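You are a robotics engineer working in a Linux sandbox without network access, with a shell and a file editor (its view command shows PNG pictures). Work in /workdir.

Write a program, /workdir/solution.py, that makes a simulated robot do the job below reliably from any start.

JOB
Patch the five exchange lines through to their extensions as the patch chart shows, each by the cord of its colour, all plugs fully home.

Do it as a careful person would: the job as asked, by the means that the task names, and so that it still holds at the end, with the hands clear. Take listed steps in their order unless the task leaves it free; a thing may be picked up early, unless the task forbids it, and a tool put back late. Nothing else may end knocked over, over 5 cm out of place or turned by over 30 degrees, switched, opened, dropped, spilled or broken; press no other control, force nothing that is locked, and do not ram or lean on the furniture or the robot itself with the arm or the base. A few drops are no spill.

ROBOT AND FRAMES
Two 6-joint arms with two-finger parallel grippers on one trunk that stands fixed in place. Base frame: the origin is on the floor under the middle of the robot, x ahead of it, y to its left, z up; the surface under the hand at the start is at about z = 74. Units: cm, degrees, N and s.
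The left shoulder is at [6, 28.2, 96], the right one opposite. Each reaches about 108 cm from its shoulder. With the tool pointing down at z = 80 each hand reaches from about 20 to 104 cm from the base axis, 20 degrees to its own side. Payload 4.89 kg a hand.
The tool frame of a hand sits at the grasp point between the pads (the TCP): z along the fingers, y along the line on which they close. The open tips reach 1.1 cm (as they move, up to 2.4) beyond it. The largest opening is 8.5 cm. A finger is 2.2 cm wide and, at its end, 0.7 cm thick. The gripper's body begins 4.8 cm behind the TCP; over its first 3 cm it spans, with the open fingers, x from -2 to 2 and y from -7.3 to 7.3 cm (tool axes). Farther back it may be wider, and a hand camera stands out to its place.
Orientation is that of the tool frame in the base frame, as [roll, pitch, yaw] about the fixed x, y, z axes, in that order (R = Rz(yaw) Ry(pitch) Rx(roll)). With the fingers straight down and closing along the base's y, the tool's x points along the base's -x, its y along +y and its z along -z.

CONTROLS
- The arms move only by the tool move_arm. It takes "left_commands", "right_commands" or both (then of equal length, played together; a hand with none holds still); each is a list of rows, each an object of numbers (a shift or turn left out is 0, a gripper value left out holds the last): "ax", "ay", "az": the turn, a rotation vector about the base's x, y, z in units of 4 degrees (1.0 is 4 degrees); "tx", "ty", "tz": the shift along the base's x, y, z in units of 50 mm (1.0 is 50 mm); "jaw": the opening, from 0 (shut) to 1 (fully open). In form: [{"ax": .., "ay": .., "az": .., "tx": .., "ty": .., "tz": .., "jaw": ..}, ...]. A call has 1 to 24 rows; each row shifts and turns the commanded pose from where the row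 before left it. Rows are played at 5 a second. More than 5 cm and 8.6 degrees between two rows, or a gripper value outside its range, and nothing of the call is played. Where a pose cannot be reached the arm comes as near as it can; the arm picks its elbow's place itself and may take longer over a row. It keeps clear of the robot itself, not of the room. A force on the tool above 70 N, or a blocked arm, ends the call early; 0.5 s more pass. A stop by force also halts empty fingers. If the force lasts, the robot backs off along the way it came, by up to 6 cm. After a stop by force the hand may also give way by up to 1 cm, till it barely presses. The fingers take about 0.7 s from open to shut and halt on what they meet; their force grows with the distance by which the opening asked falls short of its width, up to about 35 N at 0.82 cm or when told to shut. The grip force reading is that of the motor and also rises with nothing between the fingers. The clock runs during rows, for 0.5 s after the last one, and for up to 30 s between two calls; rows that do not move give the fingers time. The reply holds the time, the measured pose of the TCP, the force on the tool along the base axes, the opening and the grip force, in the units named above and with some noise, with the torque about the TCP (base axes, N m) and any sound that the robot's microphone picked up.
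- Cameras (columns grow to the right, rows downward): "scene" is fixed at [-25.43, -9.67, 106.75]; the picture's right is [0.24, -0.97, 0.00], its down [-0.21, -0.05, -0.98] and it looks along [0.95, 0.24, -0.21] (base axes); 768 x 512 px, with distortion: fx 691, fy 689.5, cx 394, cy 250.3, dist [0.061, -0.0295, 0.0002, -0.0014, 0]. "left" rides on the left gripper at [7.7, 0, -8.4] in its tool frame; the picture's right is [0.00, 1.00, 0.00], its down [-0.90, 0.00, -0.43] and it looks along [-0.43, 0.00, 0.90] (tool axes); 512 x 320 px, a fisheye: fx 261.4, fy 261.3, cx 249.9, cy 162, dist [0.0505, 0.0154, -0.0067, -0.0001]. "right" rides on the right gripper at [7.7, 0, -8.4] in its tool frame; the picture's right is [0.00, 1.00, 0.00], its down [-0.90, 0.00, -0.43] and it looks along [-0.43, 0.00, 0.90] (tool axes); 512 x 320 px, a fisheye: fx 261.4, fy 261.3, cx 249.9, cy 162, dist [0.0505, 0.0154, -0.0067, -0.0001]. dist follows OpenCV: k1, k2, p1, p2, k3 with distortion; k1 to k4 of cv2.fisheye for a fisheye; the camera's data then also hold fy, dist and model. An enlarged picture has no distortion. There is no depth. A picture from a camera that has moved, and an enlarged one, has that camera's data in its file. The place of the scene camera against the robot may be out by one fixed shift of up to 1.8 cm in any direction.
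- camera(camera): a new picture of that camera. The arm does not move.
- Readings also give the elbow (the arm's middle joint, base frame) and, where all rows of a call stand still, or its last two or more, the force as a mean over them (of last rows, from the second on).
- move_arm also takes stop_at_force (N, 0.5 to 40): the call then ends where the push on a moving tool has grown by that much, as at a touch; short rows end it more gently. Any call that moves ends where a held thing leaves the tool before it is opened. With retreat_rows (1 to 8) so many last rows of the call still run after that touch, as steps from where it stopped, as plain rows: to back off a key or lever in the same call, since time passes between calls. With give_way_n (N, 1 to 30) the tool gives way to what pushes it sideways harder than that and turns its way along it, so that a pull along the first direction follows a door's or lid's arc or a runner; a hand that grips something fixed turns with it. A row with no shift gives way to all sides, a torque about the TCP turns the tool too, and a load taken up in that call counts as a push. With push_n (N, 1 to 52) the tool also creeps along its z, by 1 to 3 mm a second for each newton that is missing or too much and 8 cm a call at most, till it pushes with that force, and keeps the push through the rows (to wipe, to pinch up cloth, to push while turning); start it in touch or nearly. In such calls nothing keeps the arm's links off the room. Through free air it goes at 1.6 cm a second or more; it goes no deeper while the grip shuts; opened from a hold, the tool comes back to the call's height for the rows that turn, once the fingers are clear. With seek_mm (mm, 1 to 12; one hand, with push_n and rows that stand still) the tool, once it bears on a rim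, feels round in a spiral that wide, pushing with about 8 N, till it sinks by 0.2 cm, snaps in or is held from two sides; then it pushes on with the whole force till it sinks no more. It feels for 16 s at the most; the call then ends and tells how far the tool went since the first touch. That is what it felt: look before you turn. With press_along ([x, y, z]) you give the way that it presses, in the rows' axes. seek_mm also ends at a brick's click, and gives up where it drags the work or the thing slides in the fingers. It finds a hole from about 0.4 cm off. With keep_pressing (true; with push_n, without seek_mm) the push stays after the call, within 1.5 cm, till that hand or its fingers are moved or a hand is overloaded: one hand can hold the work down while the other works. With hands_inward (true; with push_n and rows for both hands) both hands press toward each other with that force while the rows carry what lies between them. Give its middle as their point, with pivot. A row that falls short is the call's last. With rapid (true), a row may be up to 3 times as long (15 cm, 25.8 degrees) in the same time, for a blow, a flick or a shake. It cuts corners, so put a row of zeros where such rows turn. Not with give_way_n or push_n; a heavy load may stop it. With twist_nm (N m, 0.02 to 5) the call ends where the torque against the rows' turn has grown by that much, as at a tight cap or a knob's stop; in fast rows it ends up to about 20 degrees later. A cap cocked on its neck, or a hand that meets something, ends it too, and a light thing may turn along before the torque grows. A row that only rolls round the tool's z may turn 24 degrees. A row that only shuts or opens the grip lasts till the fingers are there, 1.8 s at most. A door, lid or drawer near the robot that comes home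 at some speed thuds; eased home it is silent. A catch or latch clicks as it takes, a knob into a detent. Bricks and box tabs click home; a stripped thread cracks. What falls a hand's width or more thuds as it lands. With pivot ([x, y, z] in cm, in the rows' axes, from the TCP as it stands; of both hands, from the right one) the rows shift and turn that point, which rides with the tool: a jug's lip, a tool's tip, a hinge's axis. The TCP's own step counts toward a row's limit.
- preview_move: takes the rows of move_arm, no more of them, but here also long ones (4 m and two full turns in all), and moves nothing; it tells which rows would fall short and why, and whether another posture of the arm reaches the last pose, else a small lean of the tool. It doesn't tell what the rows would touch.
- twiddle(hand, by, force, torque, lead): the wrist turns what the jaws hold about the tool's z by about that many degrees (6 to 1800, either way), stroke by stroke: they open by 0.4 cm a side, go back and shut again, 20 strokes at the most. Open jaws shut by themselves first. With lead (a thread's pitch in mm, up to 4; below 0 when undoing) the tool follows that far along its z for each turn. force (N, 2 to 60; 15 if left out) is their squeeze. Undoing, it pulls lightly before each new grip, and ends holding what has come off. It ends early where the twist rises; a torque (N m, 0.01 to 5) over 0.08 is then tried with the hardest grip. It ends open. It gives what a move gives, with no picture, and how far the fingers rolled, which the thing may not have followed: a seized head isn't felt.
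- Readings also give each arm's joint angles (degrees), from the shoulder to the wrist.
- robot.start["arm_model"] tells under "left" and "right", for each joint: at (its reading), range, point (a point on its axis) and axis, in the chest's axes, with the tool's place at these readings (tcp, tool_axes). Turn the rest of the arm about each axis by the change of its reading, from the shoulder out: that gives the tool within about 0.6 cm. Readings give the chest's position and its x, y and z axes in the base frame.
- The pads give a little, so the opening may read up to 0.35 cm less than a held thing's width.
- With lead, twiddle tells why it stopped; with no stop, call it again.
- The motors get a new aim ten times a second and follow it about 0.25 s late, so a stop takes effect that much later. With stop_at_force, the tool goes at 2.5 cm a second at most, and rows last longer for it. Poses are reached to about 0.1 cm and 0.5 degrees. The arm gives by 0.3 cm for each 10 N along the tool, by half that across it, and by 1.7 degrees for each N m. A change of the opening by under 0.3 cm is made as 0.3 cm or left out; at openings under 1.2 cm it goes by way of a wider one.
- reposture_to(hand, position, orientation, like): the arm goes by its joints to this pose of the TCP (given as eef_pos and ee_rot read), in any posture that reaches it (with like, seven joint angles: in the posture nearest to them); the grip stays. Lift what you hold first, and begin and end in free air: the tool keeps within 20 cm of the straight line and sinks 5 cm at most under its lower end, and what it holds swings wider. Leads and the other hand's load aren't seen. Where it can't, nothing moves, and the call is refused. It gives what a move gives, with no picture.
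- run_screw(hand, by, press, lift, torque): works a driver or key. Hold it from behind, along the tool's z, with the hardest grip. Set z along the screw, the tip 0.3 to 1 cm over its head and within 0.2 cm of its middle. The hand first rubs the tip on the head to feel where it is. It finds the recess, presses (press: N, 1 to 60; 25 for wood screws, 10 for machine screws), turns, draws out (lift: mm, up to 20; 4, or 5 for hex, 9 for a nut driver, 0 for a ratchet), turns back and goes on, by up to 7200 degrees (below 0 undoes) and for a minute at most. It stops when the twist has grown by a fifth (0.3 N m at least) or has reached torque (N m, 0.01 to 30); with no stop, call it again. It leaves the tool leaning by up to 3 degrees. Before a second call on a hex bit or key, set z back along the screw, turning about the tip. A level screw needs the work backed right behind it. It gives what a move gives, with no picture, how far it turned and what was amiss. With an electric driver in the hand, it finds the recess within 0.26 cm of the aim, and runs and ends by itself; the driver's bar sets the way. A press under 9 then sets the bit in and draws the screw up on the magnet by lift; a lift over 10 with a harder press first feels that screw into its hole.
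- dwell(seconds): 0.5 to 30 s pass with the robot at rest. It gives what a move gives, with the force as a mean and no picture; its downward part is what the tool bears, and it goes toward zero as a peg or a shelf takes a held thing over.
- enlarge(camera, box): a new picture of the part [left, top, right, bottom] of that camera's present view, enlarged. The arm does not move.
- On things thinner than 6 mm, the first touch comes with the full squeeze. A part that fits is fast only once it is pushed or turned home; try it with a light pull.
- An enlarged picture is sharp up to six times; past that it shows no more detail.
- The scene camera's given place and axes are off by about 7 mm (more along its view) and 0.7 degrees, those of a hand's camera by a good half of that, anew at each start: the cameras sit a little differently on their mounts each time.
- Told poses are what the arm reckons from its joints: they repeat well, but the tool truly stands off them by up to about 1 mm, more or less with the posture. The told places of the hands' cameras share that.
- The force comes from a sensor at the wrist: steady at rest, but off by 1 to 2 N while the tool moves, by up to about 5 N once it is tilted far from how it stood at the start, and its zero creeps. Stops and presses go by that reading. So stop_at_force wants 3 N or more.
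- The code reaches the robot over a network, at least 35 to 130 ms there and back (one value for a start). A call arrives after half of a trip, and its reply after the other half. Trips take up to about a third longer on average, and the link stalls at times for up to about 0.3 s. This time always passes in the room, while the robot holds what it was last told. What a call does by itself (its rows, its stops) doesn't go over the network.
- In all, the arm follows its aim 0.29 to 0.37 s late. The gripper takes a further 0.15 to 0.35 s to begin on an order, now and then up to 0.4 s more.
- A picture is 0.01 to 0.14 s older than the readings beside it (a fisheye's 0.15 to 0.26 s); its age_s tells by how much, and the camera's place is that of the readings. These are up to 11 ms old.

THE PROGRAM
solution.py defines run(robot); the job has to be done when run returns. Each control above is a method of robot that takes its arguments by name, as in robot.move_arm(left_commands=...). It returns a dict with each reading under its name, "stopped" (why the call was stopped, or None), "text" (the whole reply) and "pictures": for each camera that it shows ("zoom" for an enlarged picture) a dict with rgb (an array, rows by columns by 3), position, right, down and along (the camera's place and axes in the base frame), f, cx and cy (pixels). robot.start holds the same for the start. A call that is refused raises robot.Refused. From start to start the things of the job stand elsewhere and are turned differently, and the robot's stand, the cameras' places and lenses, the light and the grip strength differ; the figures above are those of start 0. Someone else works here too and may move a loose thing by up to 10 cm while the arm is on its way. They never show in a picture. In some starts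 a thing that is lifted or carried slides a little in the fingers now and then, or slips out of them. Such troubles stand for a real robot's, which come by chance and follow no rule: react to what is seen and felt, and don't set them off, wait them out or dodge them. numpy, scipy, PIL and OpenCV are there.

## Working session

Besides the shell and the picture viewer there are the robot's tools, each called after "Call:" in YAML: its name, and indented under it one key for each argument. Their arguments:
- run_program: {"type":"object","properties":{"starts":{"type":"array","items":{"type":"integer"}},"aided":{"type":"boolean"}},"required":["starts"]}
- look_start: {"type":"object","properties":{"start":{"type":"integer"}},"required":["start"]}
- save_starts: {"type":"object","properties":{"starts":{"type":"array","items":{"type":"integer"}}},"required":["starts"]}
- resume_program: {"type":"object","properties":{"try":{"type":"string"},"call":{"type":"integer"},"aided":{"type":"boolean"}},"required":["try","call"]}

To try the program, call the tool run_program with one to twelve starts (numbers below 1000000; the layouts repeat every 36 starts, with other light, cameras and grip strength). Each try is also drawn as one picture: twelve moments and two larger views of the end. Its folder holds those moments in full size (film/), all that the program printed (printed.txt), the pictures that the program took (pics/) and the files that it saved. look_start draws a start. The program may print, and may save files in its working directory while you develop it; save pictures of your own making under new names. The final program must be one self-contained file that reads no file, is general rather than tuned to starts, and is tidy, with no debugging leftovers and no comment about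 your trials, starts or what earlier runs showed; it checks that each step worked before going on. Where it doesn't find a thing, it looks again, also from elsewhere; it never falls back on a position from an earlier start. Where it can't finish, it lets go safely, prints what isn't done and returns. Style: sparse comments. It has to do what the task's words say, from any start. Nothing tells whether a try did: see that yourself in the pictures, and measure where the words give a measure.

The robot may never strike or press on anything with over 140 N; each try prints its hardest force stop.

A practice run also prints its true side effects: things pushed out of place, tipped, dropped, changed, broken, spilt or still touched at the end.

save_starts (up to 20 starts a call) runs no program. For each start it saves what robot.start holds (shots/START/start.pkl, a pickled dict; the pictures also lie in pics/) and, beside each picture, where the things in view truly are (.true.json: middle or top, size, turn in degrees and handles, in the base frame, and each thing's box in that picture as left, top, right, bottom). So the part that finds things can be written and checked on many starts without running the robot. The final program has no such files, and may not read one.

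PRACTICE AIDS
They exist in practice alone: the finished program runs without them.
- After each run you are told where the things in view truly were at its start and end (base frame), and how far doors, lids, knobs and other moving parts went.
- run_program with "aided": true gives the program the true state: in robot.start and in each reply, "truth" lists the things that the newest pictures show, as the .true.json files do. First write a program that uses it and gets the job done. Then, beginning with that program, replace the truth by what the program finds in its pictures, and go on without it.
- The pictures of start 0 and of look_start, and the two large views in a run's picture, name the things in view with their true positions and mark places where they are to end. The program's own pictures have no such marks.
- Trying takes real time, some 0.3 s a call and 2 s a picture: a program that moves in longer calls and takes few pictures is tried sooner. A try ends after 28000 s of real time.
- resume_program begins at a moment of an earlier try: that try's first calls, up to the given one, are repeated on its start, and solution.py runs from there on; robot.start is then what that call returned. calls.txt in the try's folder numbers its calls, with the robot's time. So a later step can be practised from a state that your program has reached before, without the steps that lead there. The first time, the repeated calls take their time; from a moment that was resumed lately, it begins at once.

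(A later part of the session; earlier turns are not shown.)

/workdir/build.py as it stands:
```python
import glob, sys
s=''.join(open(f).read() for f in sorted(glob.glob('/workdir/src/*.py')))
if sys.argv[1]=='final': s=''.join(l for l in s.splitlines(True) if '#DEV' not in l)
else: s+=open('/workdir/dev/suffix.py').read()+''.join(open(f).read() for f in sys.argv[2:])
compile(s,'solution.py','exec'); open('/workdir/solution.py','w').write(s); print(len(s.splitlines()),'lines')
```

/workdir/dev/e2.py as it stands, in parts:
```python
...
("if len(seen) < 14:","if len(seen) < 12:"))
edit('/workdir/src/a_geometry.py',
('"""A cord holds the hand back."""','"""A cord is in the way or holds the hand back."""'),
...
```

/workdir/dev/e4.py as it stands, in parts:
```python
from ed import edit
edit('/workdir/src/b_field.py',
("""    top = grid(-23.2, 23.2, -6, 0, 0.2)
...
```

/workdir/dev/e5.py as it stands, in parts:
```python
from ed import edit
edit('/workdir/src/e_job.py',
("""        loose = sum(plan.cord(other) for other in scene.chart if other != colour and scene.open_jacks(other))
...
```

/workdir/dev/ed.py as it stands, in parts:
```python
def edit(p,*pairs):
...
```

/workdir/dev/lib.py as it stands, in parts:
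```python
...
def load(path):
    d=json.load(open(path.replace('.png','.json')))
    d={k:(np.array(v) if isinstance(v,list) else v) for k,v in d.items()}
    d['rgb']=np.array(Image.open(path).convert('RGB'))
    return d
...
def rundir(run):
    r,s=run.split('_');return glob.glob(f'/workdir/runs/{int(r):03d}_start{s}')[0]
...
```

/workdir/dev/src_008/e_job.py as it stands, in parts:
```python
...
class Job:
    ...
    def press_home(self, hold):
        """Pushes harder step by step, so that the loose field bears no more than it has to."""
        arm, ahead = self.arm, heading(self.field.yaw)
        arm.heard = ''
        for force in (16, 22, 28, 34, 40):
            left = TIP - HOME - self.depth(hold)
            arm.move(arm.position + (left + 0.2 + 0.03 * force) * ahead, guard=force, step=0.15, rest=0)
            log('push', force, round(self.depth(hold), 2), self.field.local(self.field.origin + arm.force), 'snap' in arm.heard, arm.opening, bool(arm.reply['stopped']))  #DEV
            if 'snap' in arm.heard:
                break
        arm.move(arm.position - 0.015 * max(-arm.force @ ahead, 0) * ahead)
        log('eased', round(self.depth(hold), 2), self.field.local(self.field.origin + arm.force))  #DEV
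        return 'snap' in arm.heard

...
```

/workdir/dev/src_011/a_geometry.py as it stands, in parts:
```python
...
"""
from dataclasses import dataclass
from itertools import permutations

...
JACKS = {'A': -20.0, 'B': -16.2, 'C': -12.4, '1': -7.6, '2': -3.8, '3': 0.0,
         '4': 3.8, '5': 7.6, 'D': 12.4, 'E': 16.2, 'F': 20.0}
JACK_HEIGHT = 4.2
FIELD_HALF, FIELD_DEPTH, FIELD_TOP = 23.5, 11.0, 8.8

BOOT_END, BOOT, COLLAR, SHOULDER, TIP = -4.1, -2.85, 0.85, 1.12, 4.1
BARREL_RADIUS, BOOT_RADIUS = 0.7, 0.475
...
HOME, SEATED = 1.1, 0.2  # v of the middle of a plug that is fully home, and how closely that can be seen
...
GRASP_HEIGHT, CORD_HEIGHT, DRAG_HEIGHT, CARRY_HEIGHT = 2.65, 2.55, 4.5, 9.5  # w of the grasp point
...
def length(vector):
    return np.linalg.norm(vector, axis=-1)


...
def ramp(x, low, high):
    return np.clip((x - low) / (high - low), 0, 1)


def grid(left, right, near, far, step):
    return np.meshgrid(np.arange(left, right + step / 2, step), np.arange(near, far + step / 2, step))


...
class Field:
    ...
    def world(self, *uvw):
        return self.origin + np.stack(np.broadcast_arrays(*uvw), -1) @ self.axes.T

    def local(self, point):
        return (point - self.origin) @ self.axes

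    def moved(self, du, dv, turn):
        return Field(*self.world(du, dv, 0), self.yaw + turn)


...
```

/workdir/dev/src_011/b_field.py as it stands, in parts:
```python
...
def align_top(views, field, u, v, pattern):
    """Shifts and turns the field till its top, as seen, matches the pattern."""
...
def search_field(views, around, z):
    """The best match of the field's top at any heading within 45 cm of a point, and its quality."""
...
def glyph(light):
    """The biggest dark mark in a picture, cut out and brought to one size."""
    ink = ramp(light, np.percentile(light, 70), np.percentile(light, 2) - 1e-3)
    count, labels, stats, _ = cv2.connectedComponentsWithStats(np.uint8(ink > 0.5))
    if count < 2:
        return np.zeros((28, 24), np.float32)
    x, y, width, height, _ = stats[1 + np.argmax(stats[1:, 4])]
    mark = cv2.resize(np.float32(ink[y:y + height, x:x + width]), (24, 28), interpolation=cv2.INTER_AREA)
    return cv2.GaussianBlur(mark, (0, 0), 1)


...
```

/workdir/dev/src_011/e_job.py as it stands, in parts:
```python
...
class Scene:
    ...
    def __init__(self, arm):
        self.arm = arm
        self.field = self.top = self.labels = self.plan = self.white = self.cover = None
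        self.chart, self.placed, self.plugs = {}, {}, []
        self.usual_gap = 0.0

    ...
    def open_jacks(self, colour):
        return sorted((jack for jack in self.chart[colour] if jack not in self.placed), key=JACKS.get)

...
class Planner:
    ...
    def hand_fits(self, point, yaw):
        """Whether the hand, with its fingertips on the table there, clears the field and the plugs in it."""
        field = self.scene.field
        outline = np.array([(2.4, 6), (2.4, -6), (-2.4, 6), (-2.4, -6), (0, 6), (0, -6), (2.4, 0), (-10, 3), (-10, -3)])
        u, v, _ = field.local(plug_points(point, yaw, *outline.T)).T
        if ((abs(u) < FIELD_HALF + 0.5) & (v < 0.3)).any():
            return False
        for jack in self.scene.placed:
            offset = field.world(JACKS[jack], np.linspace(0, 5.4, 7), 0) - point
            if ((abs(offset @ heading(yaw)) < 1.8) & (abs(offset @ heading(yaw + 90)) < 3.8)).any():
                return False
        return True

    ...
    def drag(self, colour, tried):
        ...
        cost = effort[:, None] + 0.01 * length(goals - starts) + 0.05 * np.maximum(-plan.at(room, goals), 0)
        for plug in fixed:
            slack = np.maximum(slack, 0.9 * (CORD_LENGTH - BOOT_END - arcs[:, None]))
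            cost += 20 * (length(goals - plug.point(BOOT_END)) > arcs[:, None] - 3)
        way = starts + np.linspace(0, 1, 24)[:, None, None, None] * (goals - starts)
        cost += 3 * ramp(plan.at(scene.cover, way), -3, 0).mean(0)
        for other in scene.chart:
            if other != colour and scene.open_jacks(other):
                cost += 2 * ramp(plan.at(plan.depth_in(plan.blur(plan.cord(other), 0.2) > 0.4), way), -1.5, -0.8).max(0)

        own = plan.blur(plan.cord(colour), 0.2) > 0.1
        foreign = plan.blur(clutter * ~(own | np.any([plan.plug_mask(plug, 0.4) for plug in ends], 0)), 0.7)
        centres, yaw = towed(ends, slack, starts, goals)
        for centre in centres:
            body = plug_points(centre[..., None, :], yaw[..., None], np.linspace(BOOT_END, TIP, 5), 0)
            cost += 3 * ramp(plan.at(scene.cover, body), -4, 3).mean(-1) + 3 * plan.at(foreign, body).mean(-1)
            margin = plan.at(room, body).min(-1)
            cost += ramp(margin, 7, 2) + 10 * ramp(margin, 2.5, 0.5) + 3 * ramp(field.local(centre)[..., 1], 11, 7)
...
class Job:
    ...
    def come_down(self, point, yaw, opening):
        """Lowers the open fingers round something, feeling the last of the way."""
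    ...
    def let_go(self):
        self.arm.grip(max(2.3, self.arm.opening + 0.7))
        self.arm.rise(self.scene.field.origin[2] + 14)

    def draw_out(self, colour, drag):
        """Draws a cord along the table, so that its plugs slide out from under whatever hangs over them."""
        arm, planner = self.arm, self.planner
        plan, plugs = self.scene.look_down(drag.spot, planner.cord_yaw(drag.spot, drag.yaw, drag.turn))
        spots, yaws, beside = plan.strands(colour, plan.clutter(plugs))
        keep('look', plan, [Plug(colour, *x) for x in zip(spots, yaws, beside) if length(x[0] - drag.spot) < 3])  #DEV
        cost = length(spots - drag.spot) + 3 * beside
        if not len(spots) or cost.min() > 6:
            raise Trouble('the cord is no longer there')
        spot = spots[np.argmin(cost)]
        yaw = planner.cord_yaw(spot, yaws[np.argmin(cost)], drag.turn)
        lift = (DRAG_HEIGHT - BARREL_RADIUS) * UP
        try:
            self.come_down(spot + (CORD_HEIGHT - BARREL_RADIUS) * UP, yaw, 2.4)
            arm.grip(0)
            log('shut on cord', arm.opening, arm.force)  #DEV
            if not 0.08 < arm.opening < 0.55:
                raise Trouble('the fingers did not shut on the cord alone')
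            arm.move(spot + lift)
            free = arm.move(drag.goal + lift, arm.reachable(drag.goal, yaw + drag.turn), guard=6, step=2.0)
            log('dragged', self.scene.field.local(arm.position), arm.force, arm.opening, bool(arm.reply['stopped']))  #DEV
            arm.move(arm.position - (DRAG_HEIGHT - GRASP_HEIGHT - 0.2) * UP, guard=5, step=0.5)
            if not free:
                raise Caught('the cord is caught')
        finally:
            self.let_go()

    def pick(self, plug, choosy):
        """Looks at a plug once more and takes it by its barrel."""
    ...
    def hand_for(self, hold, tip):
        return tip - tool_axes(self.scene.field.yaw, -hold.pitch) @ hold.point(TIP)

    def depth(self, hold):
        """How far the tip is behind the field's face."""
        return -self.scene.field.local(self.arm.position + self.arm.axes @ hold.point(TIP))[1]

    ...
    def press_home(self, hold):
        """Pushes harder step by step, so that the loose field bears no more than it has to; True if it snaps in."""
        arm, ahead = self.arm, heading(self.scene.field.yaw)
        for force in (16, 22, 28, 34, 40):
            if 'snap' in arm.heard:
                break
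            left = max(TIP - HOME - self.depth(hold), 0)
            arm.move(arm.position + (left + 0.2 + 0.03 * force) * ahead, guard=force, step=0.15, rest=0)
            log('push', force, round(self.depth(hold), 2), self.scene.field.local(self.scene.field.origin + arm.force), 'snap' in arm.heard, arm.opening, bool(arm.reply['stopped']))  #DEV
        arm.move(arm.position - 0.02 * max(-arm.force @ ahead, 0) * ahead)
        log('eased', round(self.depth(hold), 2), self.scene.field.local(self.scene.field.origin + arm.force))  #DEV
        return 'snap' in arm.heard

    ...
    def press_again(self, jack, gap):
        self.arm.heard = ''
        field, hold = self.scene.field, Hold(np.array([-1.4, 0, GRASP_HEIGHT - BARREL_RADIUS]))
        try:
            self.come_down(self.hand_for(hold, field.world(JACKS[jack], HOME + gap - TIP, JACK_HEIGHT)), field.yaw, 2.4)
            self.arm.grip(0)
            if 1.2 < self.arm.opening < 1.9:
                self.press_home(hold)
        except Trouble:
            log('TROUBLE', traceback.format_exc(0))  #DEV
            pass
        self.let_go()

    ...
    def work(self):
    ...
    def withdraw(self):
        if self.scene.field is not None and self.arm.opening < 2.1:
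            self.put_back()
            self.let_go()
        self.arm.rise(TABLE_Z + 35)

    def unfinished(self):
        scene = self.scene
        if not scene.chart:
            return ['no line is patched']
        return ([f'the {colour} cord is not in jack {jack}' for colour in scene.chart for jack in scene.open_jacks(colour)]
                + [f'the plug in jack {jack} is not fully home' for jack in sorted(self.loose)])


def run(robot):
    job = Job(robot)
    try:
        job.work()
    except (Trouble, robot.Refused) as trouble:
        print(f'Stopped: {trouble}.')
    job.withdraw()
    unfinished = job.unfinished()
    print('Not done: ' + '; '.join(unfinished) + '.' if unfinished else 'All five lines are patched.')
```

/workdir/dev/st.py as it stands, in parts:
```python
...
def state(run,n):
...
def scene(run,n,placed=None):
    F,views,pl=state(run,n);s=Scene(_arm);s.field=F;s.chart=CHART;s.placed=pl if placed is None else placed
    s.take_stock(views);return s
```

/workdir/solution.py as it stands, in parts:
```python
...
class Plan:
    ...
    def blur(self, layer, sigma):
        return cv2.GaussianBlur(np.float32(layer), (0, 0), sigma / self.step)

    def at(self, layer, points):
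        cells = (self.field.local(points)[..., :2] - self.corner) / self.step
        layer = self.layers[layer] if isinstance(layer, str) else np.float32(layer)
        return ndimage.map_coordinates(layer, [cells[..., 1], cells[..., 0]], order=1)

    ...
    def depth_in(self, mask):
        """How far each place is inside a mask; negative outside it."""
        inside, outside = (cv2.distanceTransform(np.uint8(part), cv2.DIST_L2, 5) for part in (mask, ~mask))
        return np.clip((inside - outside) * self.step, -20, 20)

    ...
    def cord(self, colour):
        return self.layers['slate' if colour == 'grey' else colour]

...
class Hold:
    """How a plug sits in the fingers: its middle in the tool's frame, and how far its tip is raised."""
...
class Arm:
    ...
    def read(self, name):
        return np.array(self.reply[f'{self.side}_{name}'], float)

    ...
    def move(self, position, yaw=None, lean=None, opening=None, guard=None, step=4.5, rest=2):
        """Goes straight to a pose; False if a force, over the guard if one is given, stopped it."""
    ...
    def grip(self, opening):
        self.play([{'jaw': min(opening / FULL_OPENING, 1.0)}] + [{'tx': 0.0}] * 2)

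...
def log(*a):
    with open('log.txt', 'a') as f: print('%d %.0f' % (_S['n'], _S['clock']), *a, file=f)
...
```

View /workdir/runs/011_start25/film.png

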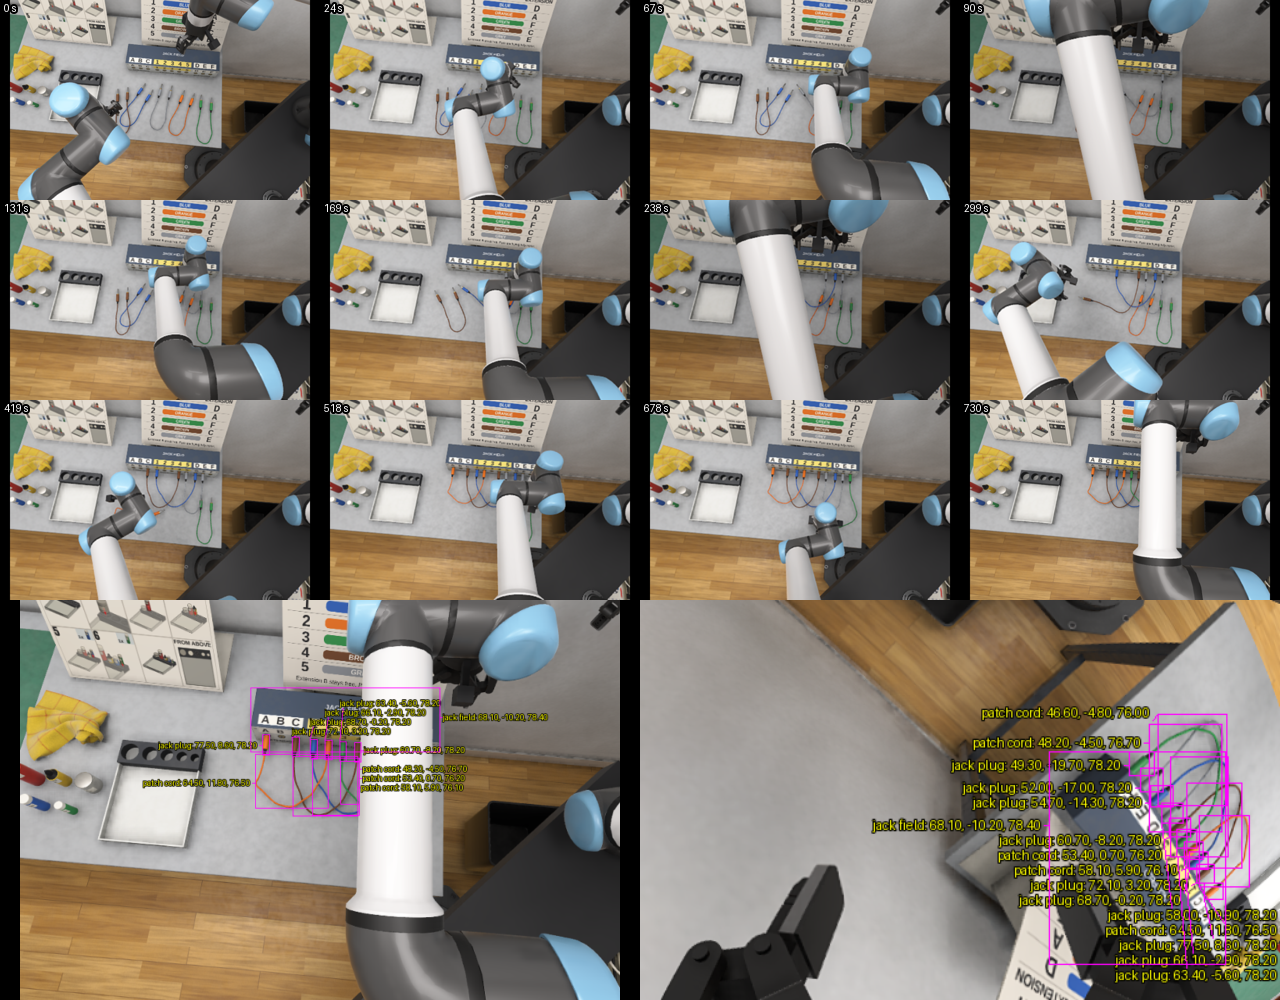

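```bash
cd /workdir; cat runs/01[01]_start*/log.txt | grep ' push ' | awk '{d[$4]=d[$4]" "$5} END{for(k in d) print k, d[k]}' | python -c "
import sys,numpy as np
for l in sys.stdin:
    x=l.split();v=np.array(x[1:],float);print(x[0],len(v),np.percentile(v,[0,50,95,100]).round(2))"; cat runs/01[01]_start*/log.txt | grep ' push ' | grep -oE '(True|False) [0-9.]+ ' | awk '{print $2}' | sort -n | sed -n '1p;$p'; grep -h ' push ' runs/010_start14/log.txt | awk '$1>275 && $1<310'; grep -h 'hold seen' runs/01[01]_start*/log.txt | sed 's/\[/ /g;s/\]/ /g' | awk '{print $5}' | sort -n | sed -n '1,3p;$p'
```

```text
16 241 [1.76 2.18 3.07 3.12]
22 136 [1.86 2.96 3.09 3.22]
28 46 [2.66 3.02 3.12 3.16]
34 1 [2.74 2.74 2.74 2.74]
40 1 [2.98 2.98 2.98 2.98]
1.39
1.45
280 518 push 16 2.65 [1.11 1.6  0.3 ] False 1.4 True
281 519 push 22 2.66 [ 1.1   1.31 -0.5 ] False 1.4 True
282 522 push 28 2.66 [ 0.7   2.17 -0.7 ] False 1.4 True
283 524 push 34 2.74 [1.86 3.27 0.9 ] False 1.4 True
284 526 push 40 2.98 [ 1.87  3.7  -1.3 ] False 1.4 True
302 552 push 16 3.0 [1.05 1.51 0.4 ] True 1.4 True
-2.11
-2.06
-2.02
-0.19
```

```bash
cd /workdir/dev; cat > e6.py <<'E'
from ed import edit
edit('/workdir/src/a_geometry.py',
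("from dataclasses import dataclass\n","from contextlib import suppress\nfrom dataclasses import dataclass\n"))
edit('/workdir/src/e_job.py',
("""            if 'snap' in arm.heard:
                break
            left = max(TIP - HOME - self.depth(hold), 0)
            arm.move(arm.position + (left + 0.2 + 0.03 * force) * ahead, guard=force, step=0.15, rest=0)
""","""            left = TIP - HOME - self.depth(hold)
            if 'snap' in arm.heard or left < -0.5 or arm.opening < 1.1:
                break
            arm.move(arm.position + (max(left, 0) + 0.2 + 0.03 * force) * ahead, guard=force, step=0.15, rest=0)
"""),
(("        self.arm.heard = ''\n        field, hold","        self.let_go()\n\n    def make_sure"),
"""        self.arm.heard = ''
        field, hold = self.scene.field, Hold(np.array([-1.4, 0, GRASP_HEIGHT - BARREL_RADIUS]))
        tip = field.world(JACKS[jack], HOME + gap - TIP, JACK_HEIGHT)
        with suppress(Trouble):
            self.come_down(self.hand_for(hold, tip), field.yaw, 2.4)
            self.arm.grip(0)
            if 1.2 < self.arm.opening < 1.9:
                self.press_home(hold)
"""),
("""        outline = np.array([(2.4, 6), (2.4, -6), (-2.4, 6), (-2.4, -6), (0, 6), (0, -6), (2.4, 0), (-10, 3), (-10, -3)])
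""","""        outline = np.array([(a, side * b) for a, b in ((2.4, 0), (2.4, 6), (0, 6), (-2.4, 6), (-10, 3))
                            for side in (1, -1)])
"""),
("""                cost += 2 * ramp(plan.at(plan.depth_in(plan.blur(plan.cord(other), 0.2) > 0.4), way), -1.5, -0.8).max(0)
""","""                nearness = plan.depth_in(plan.blur(plan.cord(other), 0.2) > 0.4)
                cost += 2 * ramp(plan.at(nearness, way), -1.5, -0.8).max(0)
"""),
(("        return ([f'the {colour} cord","def run(robot)"),
"""        empty = [f'the {colour} cord is not in jack {jack}'
                 for colour in scene.chart for jack in scene.open_jacks(colour)]
        return empty + [f'the plug in jack {jack} is not fully home' for jack in sorted(self.loose)]


"""),
(("def run(robot)",None),
'''def run(robot):
    job = Job(robot)
    try:
        job.work()
    except Exception as error:
        print(f'Stopped before the last check: {error}')
        log(traceback.format_exc())  #DEV
    job.withdraw()
    unfinished = job.unfinished()
    print('Not done: ' + '; '.join(unfinished) + '.' if unfinished else 'All five lines are patched.')
'''),
("""        self.field = self.top = self.labels = self.plan = self.white = self.cover = None
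""","""        self.field = self.top = self.labels = None
        self.plan = self.white = self.cover = None
"""))
E
python e6.py; cd ..; python build.py final; awk 'length>120{print FILENAME": "FNR}' solution.py; grep -nE 'log\(|keep\(|_S\b|truth|traceback|open\(|DEV|pass$' solution.py; python - <<'E'
import ast,re,collections
s=open('/workdir/solution.py').read();t=ast.parse(s)
names=collections.Counter(re.findall(r'[A-Za-z_]\w*',s))
for n in ast.walk(t):
    if isinstance(n,(ast.FunctionDef,ast.ClassDef)) and names[n.name]<2: print('unused def',n.name)
    if isinstance(n,ast.FunctionDef):
        st={x.id for x in ast.walk(n) if isinstance(x,ast.Name) and isinstance(x.ctx,ast.Store)}|{a.arg for a in n.args.args}
        ld={x.id for x in ast.walk(n) if isinstance(x,ast.Name) and isinstance(x.ctx,ast.Load)}
        if st-ld-{'_','self'}: print(n.name,'unused',st-ld-{'_','self'})
for n in t.body:
    if isinstance(n,ast.Assign):
        for x in ast.walk(n.targets[0]):
            if isinstance(x,ast.Name) and names[x.id]<2: print('unused const',x.id)
    if isinstance(n,(ast.Import,ast.ImportFrom)):
        for a in n.names:
            if names[(a.asname or a.name)]<2: print('unused import',a.name)
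for a in set(re.findall(r'self\.(\w+)',s)):
    if len(re.findall(r'\.'+a+r'\b',s))<2 and f'def {a}' not in s: print('attr',a)
print([l.strip() for l in s.split('\n') if '#' in l])
E
sed -n '/^class Job/,$p' solution.py | sed -n '/def press_home/,$p'
```

```text
1257 lines
315:    tints = np.log([np.median(row[16:29, 115:165].reshape(-1, 3), 0) / paper + 0.05 for row in rows])
316:    gaps = tints[:, None] - np.log(np.array(list(TONES.values())) + 0.05)
glyph unused {'labels'}
unused def run
unused const FIELD_DEPTH
["WRIST_RANGE = 167  # either way from the arm's own heading", 'CORD_LENGTH = 36.0  # from boot to boot', 'HOME, SEATED = 1.1, 0.2  # v of the middle of a plug that is fully home, and how closely that can be seen', 'CRAMPED = 1.5  # cost of a grasp at which the fingers may catch another cord', 'GRASP_HEIGHT, CORD_HEIGHT, DRAG_HEIGHT, CARRY_HEIGHT = 2.65, 2.55, 4.5, 9.5  # w of the grasp point', '# Colours relative to the bare table.', '# What most plugs have in common is an error of the view.', '# The first plug tows the second one towards the jacks.', '# The end that has farther to go opens the U; its cord should not sweep over the other end.', "# The hand keeps off the robot and off other things, but may pass the table's front edge a little.", '# Where the tip met the face tells how far from the camera it really is.']
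    def press_home(self, hold):
        """Pushes harder step by step, so that the loose field bears no more than it has to; True if it snaps in."""
        arm, ahead = self.arm, heading(self.scene.field.yaw)
        for force in (16, 22, 28, 34, 40):
            left = TIP - HOME - self.depth(hold)
            if 'snap' in arm.heard or left < -0.5 or arm.opening < 1.1:
                break
            arm.move(arm.position + (max(left, 0) + 0.2 + 0.03 * force) * ahead, guard=force, step=0.15, rest=0)
        arm.move(arm.position - 0.02 * max(-arm.force @ ahead, 0) * ahead)
        return 'snap' in arm.heard

    def patch(self, plug, jack, choosy):
        """Takes a plug to its jack; True if it was heard to snap home."""
        self.trail = []
        try:
            hold = self.pick(plug, choosy)
            self.bring(jack, hold)
            hold = self.enter(jack, hold)
        except Trouble:
            self.put_back()
            self.let_go()
            raise
        snapped = self.press_home(hold)
        self.scene.placed[jack] = plug.colour
        self.let_go()
        return snapped

    def press_again(self, jack, gap):
        self.arm.heard = ''
        field, hold = self.scene.field, Hold(np.array([-1.4, 0, GRASP_HEIGHT - BARREL_RADIUS]))
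        tip = field.world(JACKS[jack], HOME + gap - TIP, JACK_HEIGHT)
        with suppress(Trouble):
            self.come_down(self.hand_for(hold, tip), field.yaw, 2.4)
            self.arm.grip(0)
            if 1.2 < self.arm.opening < 1.9:
                self.press_home(hold)
        self.let_go()

    def make_sure(self, jacks):
        """Looks whether plugs are fully home, and presses in those that are not."""
        for tries_left in (2, 1, 0):
            gaps = self.scene.inspect(jacks)
            proud = {jack: gap for jack, gap in gaps.items() if gap > SEATED}
            self.loose = self.loose - set(jacks) | set(proud)
            if not proud or not tries_left:
                return
            for jack, gap in proud.items():
                self.press_again(jack, gap)
            self.scene.survey()
            jacks = list(proud)

    def connect(self, colour):
        """Plugs both ends of a cord in, first drawing it into the open where that is needed."""
        scene, planner = self.scene, self.planner
        failures, drags, drags_left, stuck, shunned = 0, [], 2, False, None
        while scene.open_jacks(colour) and failures < 6:
            pair, awkward = planner.next_plug(colour, shunned)
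            wanted = (awkward or stuck) and (drags_left > 0 or not pair) and len(drags) < 7
            drag = planner.drag(colour, drags) if wanted else None
            self.arm.heard, doubtful, stuck = '', [], False
            try:
                if drag:
                    drags_left -= 1
                    drags.append(drag)
                    self.draw_out(colour, drag)
                elif pair:
                    (plug, shunned), drags_left = pair, 2
                    snapped = self.patch(plug, shunned, choosy=not (awkward or failures))
                    failures, doubtful, drags = (0, [], []) if snapped else (failures + 1, [shunned], [])
                else:
                    raise Trouble('no plug can be taken')
            except Trouble as trouble:
                failures += 1
                if not drag:
                    stuck = isinstance(trouble, Caught) or failures % 2 == 0
                elif isinstance(trouble, Caught):
                    drags_left = 0
            scene.survey((0, -7, 7)[failures % 3])
            self.make_sure(list(scene.placed) if 'pop' in self.arm.heard else doubtful)

    def prepare(self):
        other = Arm(self.robot, 'right')
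        other.rise(TABLE_Z + 40)
        other.move(np.array([42, -48, TABLE_Z + 40]), 0, 0)
        self.arm.reply = other.reply
        self.scene.find_field()
        self.scene.find_chart()
        self.scene.survey()
        return self.planner.order()

    def work(self):
        order = self.prepare()
        for _ in range(3):
            for colour in order:
                self.connect(colour)
            self.make_sure(list(self.scene.placed))
            if not any(self.scene.open_jacks(colour) for colour in order):
                return
            self.scene.survey()

    def withdraw(self):
        if self.scene.field is not None and self.arm.opening < 2.1:
            self.put_back()
            self.let_go()
        self.arm.rise(TABLE_Z + 35)

    def unfinished(self):
        scene = self.scene
        if not scene.chart:
            return ['no line is patched']
        empty = [f'the {colour} cord is not in jack {jack}'
                 for colour in scene.chart for jack in scene.open_jacks(colour)]
        return empty + [f'the plug in jack {jack} is not fully home' for jack in sorted(self.loose)]


def run(robot):
    job = Job(robot)
    try:
        job.work()
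    except Exception as error:
        print(f'Stopped before the last check: {error}')
    job.withdraw()
    unfinished = job.unfinished()
    print('Not done: ' + '; '.join(unfinished) + '.' if unfinished else 'All five lines are patched.')
```

```bash
cd /workdir/dev; cat > e7.py <<'E'
from ed import edit
edit('/workdir/src/a_geometry.py',("FIELD_HALF, FIELD_DEPTH, FIELD_TOP = 23.5, 11.0, 8.8","FIELD_HALF, FIELD_TOP = 23.5, 8.8"))
edit('/workdir/src/b_field.py',("count, labels, stats, _ =","count, _, stats, _ ="))
E
python e7.py; cat > t23.py <<'E'
from st import *
import S;S.log=lambda *a:None
rng=np.random.default_rng(1)
for run,n in (('11_25',236),('11_30',306),('11_21',26)):
    F,views,_=state(run,n);d=pickle.load(open(sorted(glob.glob(lib.rundir(run)+'/s0*.pkl'))[1],'rb'))
    u,v=grid(-22.5,22.5,-4.2,-.2,.1);top=(u,v,np.float32(d['top']));out=[]
    for sh in ((3.8,0,0),(-3.8,0,0),(7.6,0,0),(2,0,0),(0,2,0),(0,-3,0),(1,1,5),(5,5,0),(0,0,10)):
        G,q=align_top(views,F.moved(*sh),*top);out.append('%.1f/%.2f'%(length(G.origin-F.origin),q))
    G,q=search_field(views,F.moved(7,7,0).origin,F.origin[2])
    print(run,*out,'| search',F.local(G.origin),round(q,2))
E
python t23.py; ls ../runs/011_start25 | grep -vE '^[ks][0-9]'
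```

```text
11_25 3.7/0.65 3.7/0.67 6.3/0.53 2.5/0.68 0.0/0.99 0.0/0.99 0.0/0.99 7.6/-0.03 0.0/0.99 | search [-0.16 -0.15  0.  ] 0.89
11_30 3.7/0.64 3.7/0.67 6.3/0.49 2.6/0.66 0.0/0.99 0.0/0.99 0.0/0.99 7.5/-0.04 0.0/0.99 | search [ 0.12 -0.17  0.  ] 0.88
11_21 3.7/0.65 3.7/0.66 7.5/0.45 2.6/0.65 0.0/0.99 2.6/0.67 0.0/0.99 11.5/0.11 0.0/0.99 | search [-0.13 -0.17  0.  ] 0.89
calls.pkl
calls.txt
film
film.png
log.txt
pics
printed.txt
solution.py
```

```bash
cd /workdir; python build.py final && mkdir -p dev/src_012 && cp src/*.py dev/src_012/ && python -c "import runpy; print('run' in runpy.run_path('solution.py'))" && md5sum solution.py
```

```text
1257 lines
True
1a05704f640027bedc02e433cc36ce66  solution.py
```

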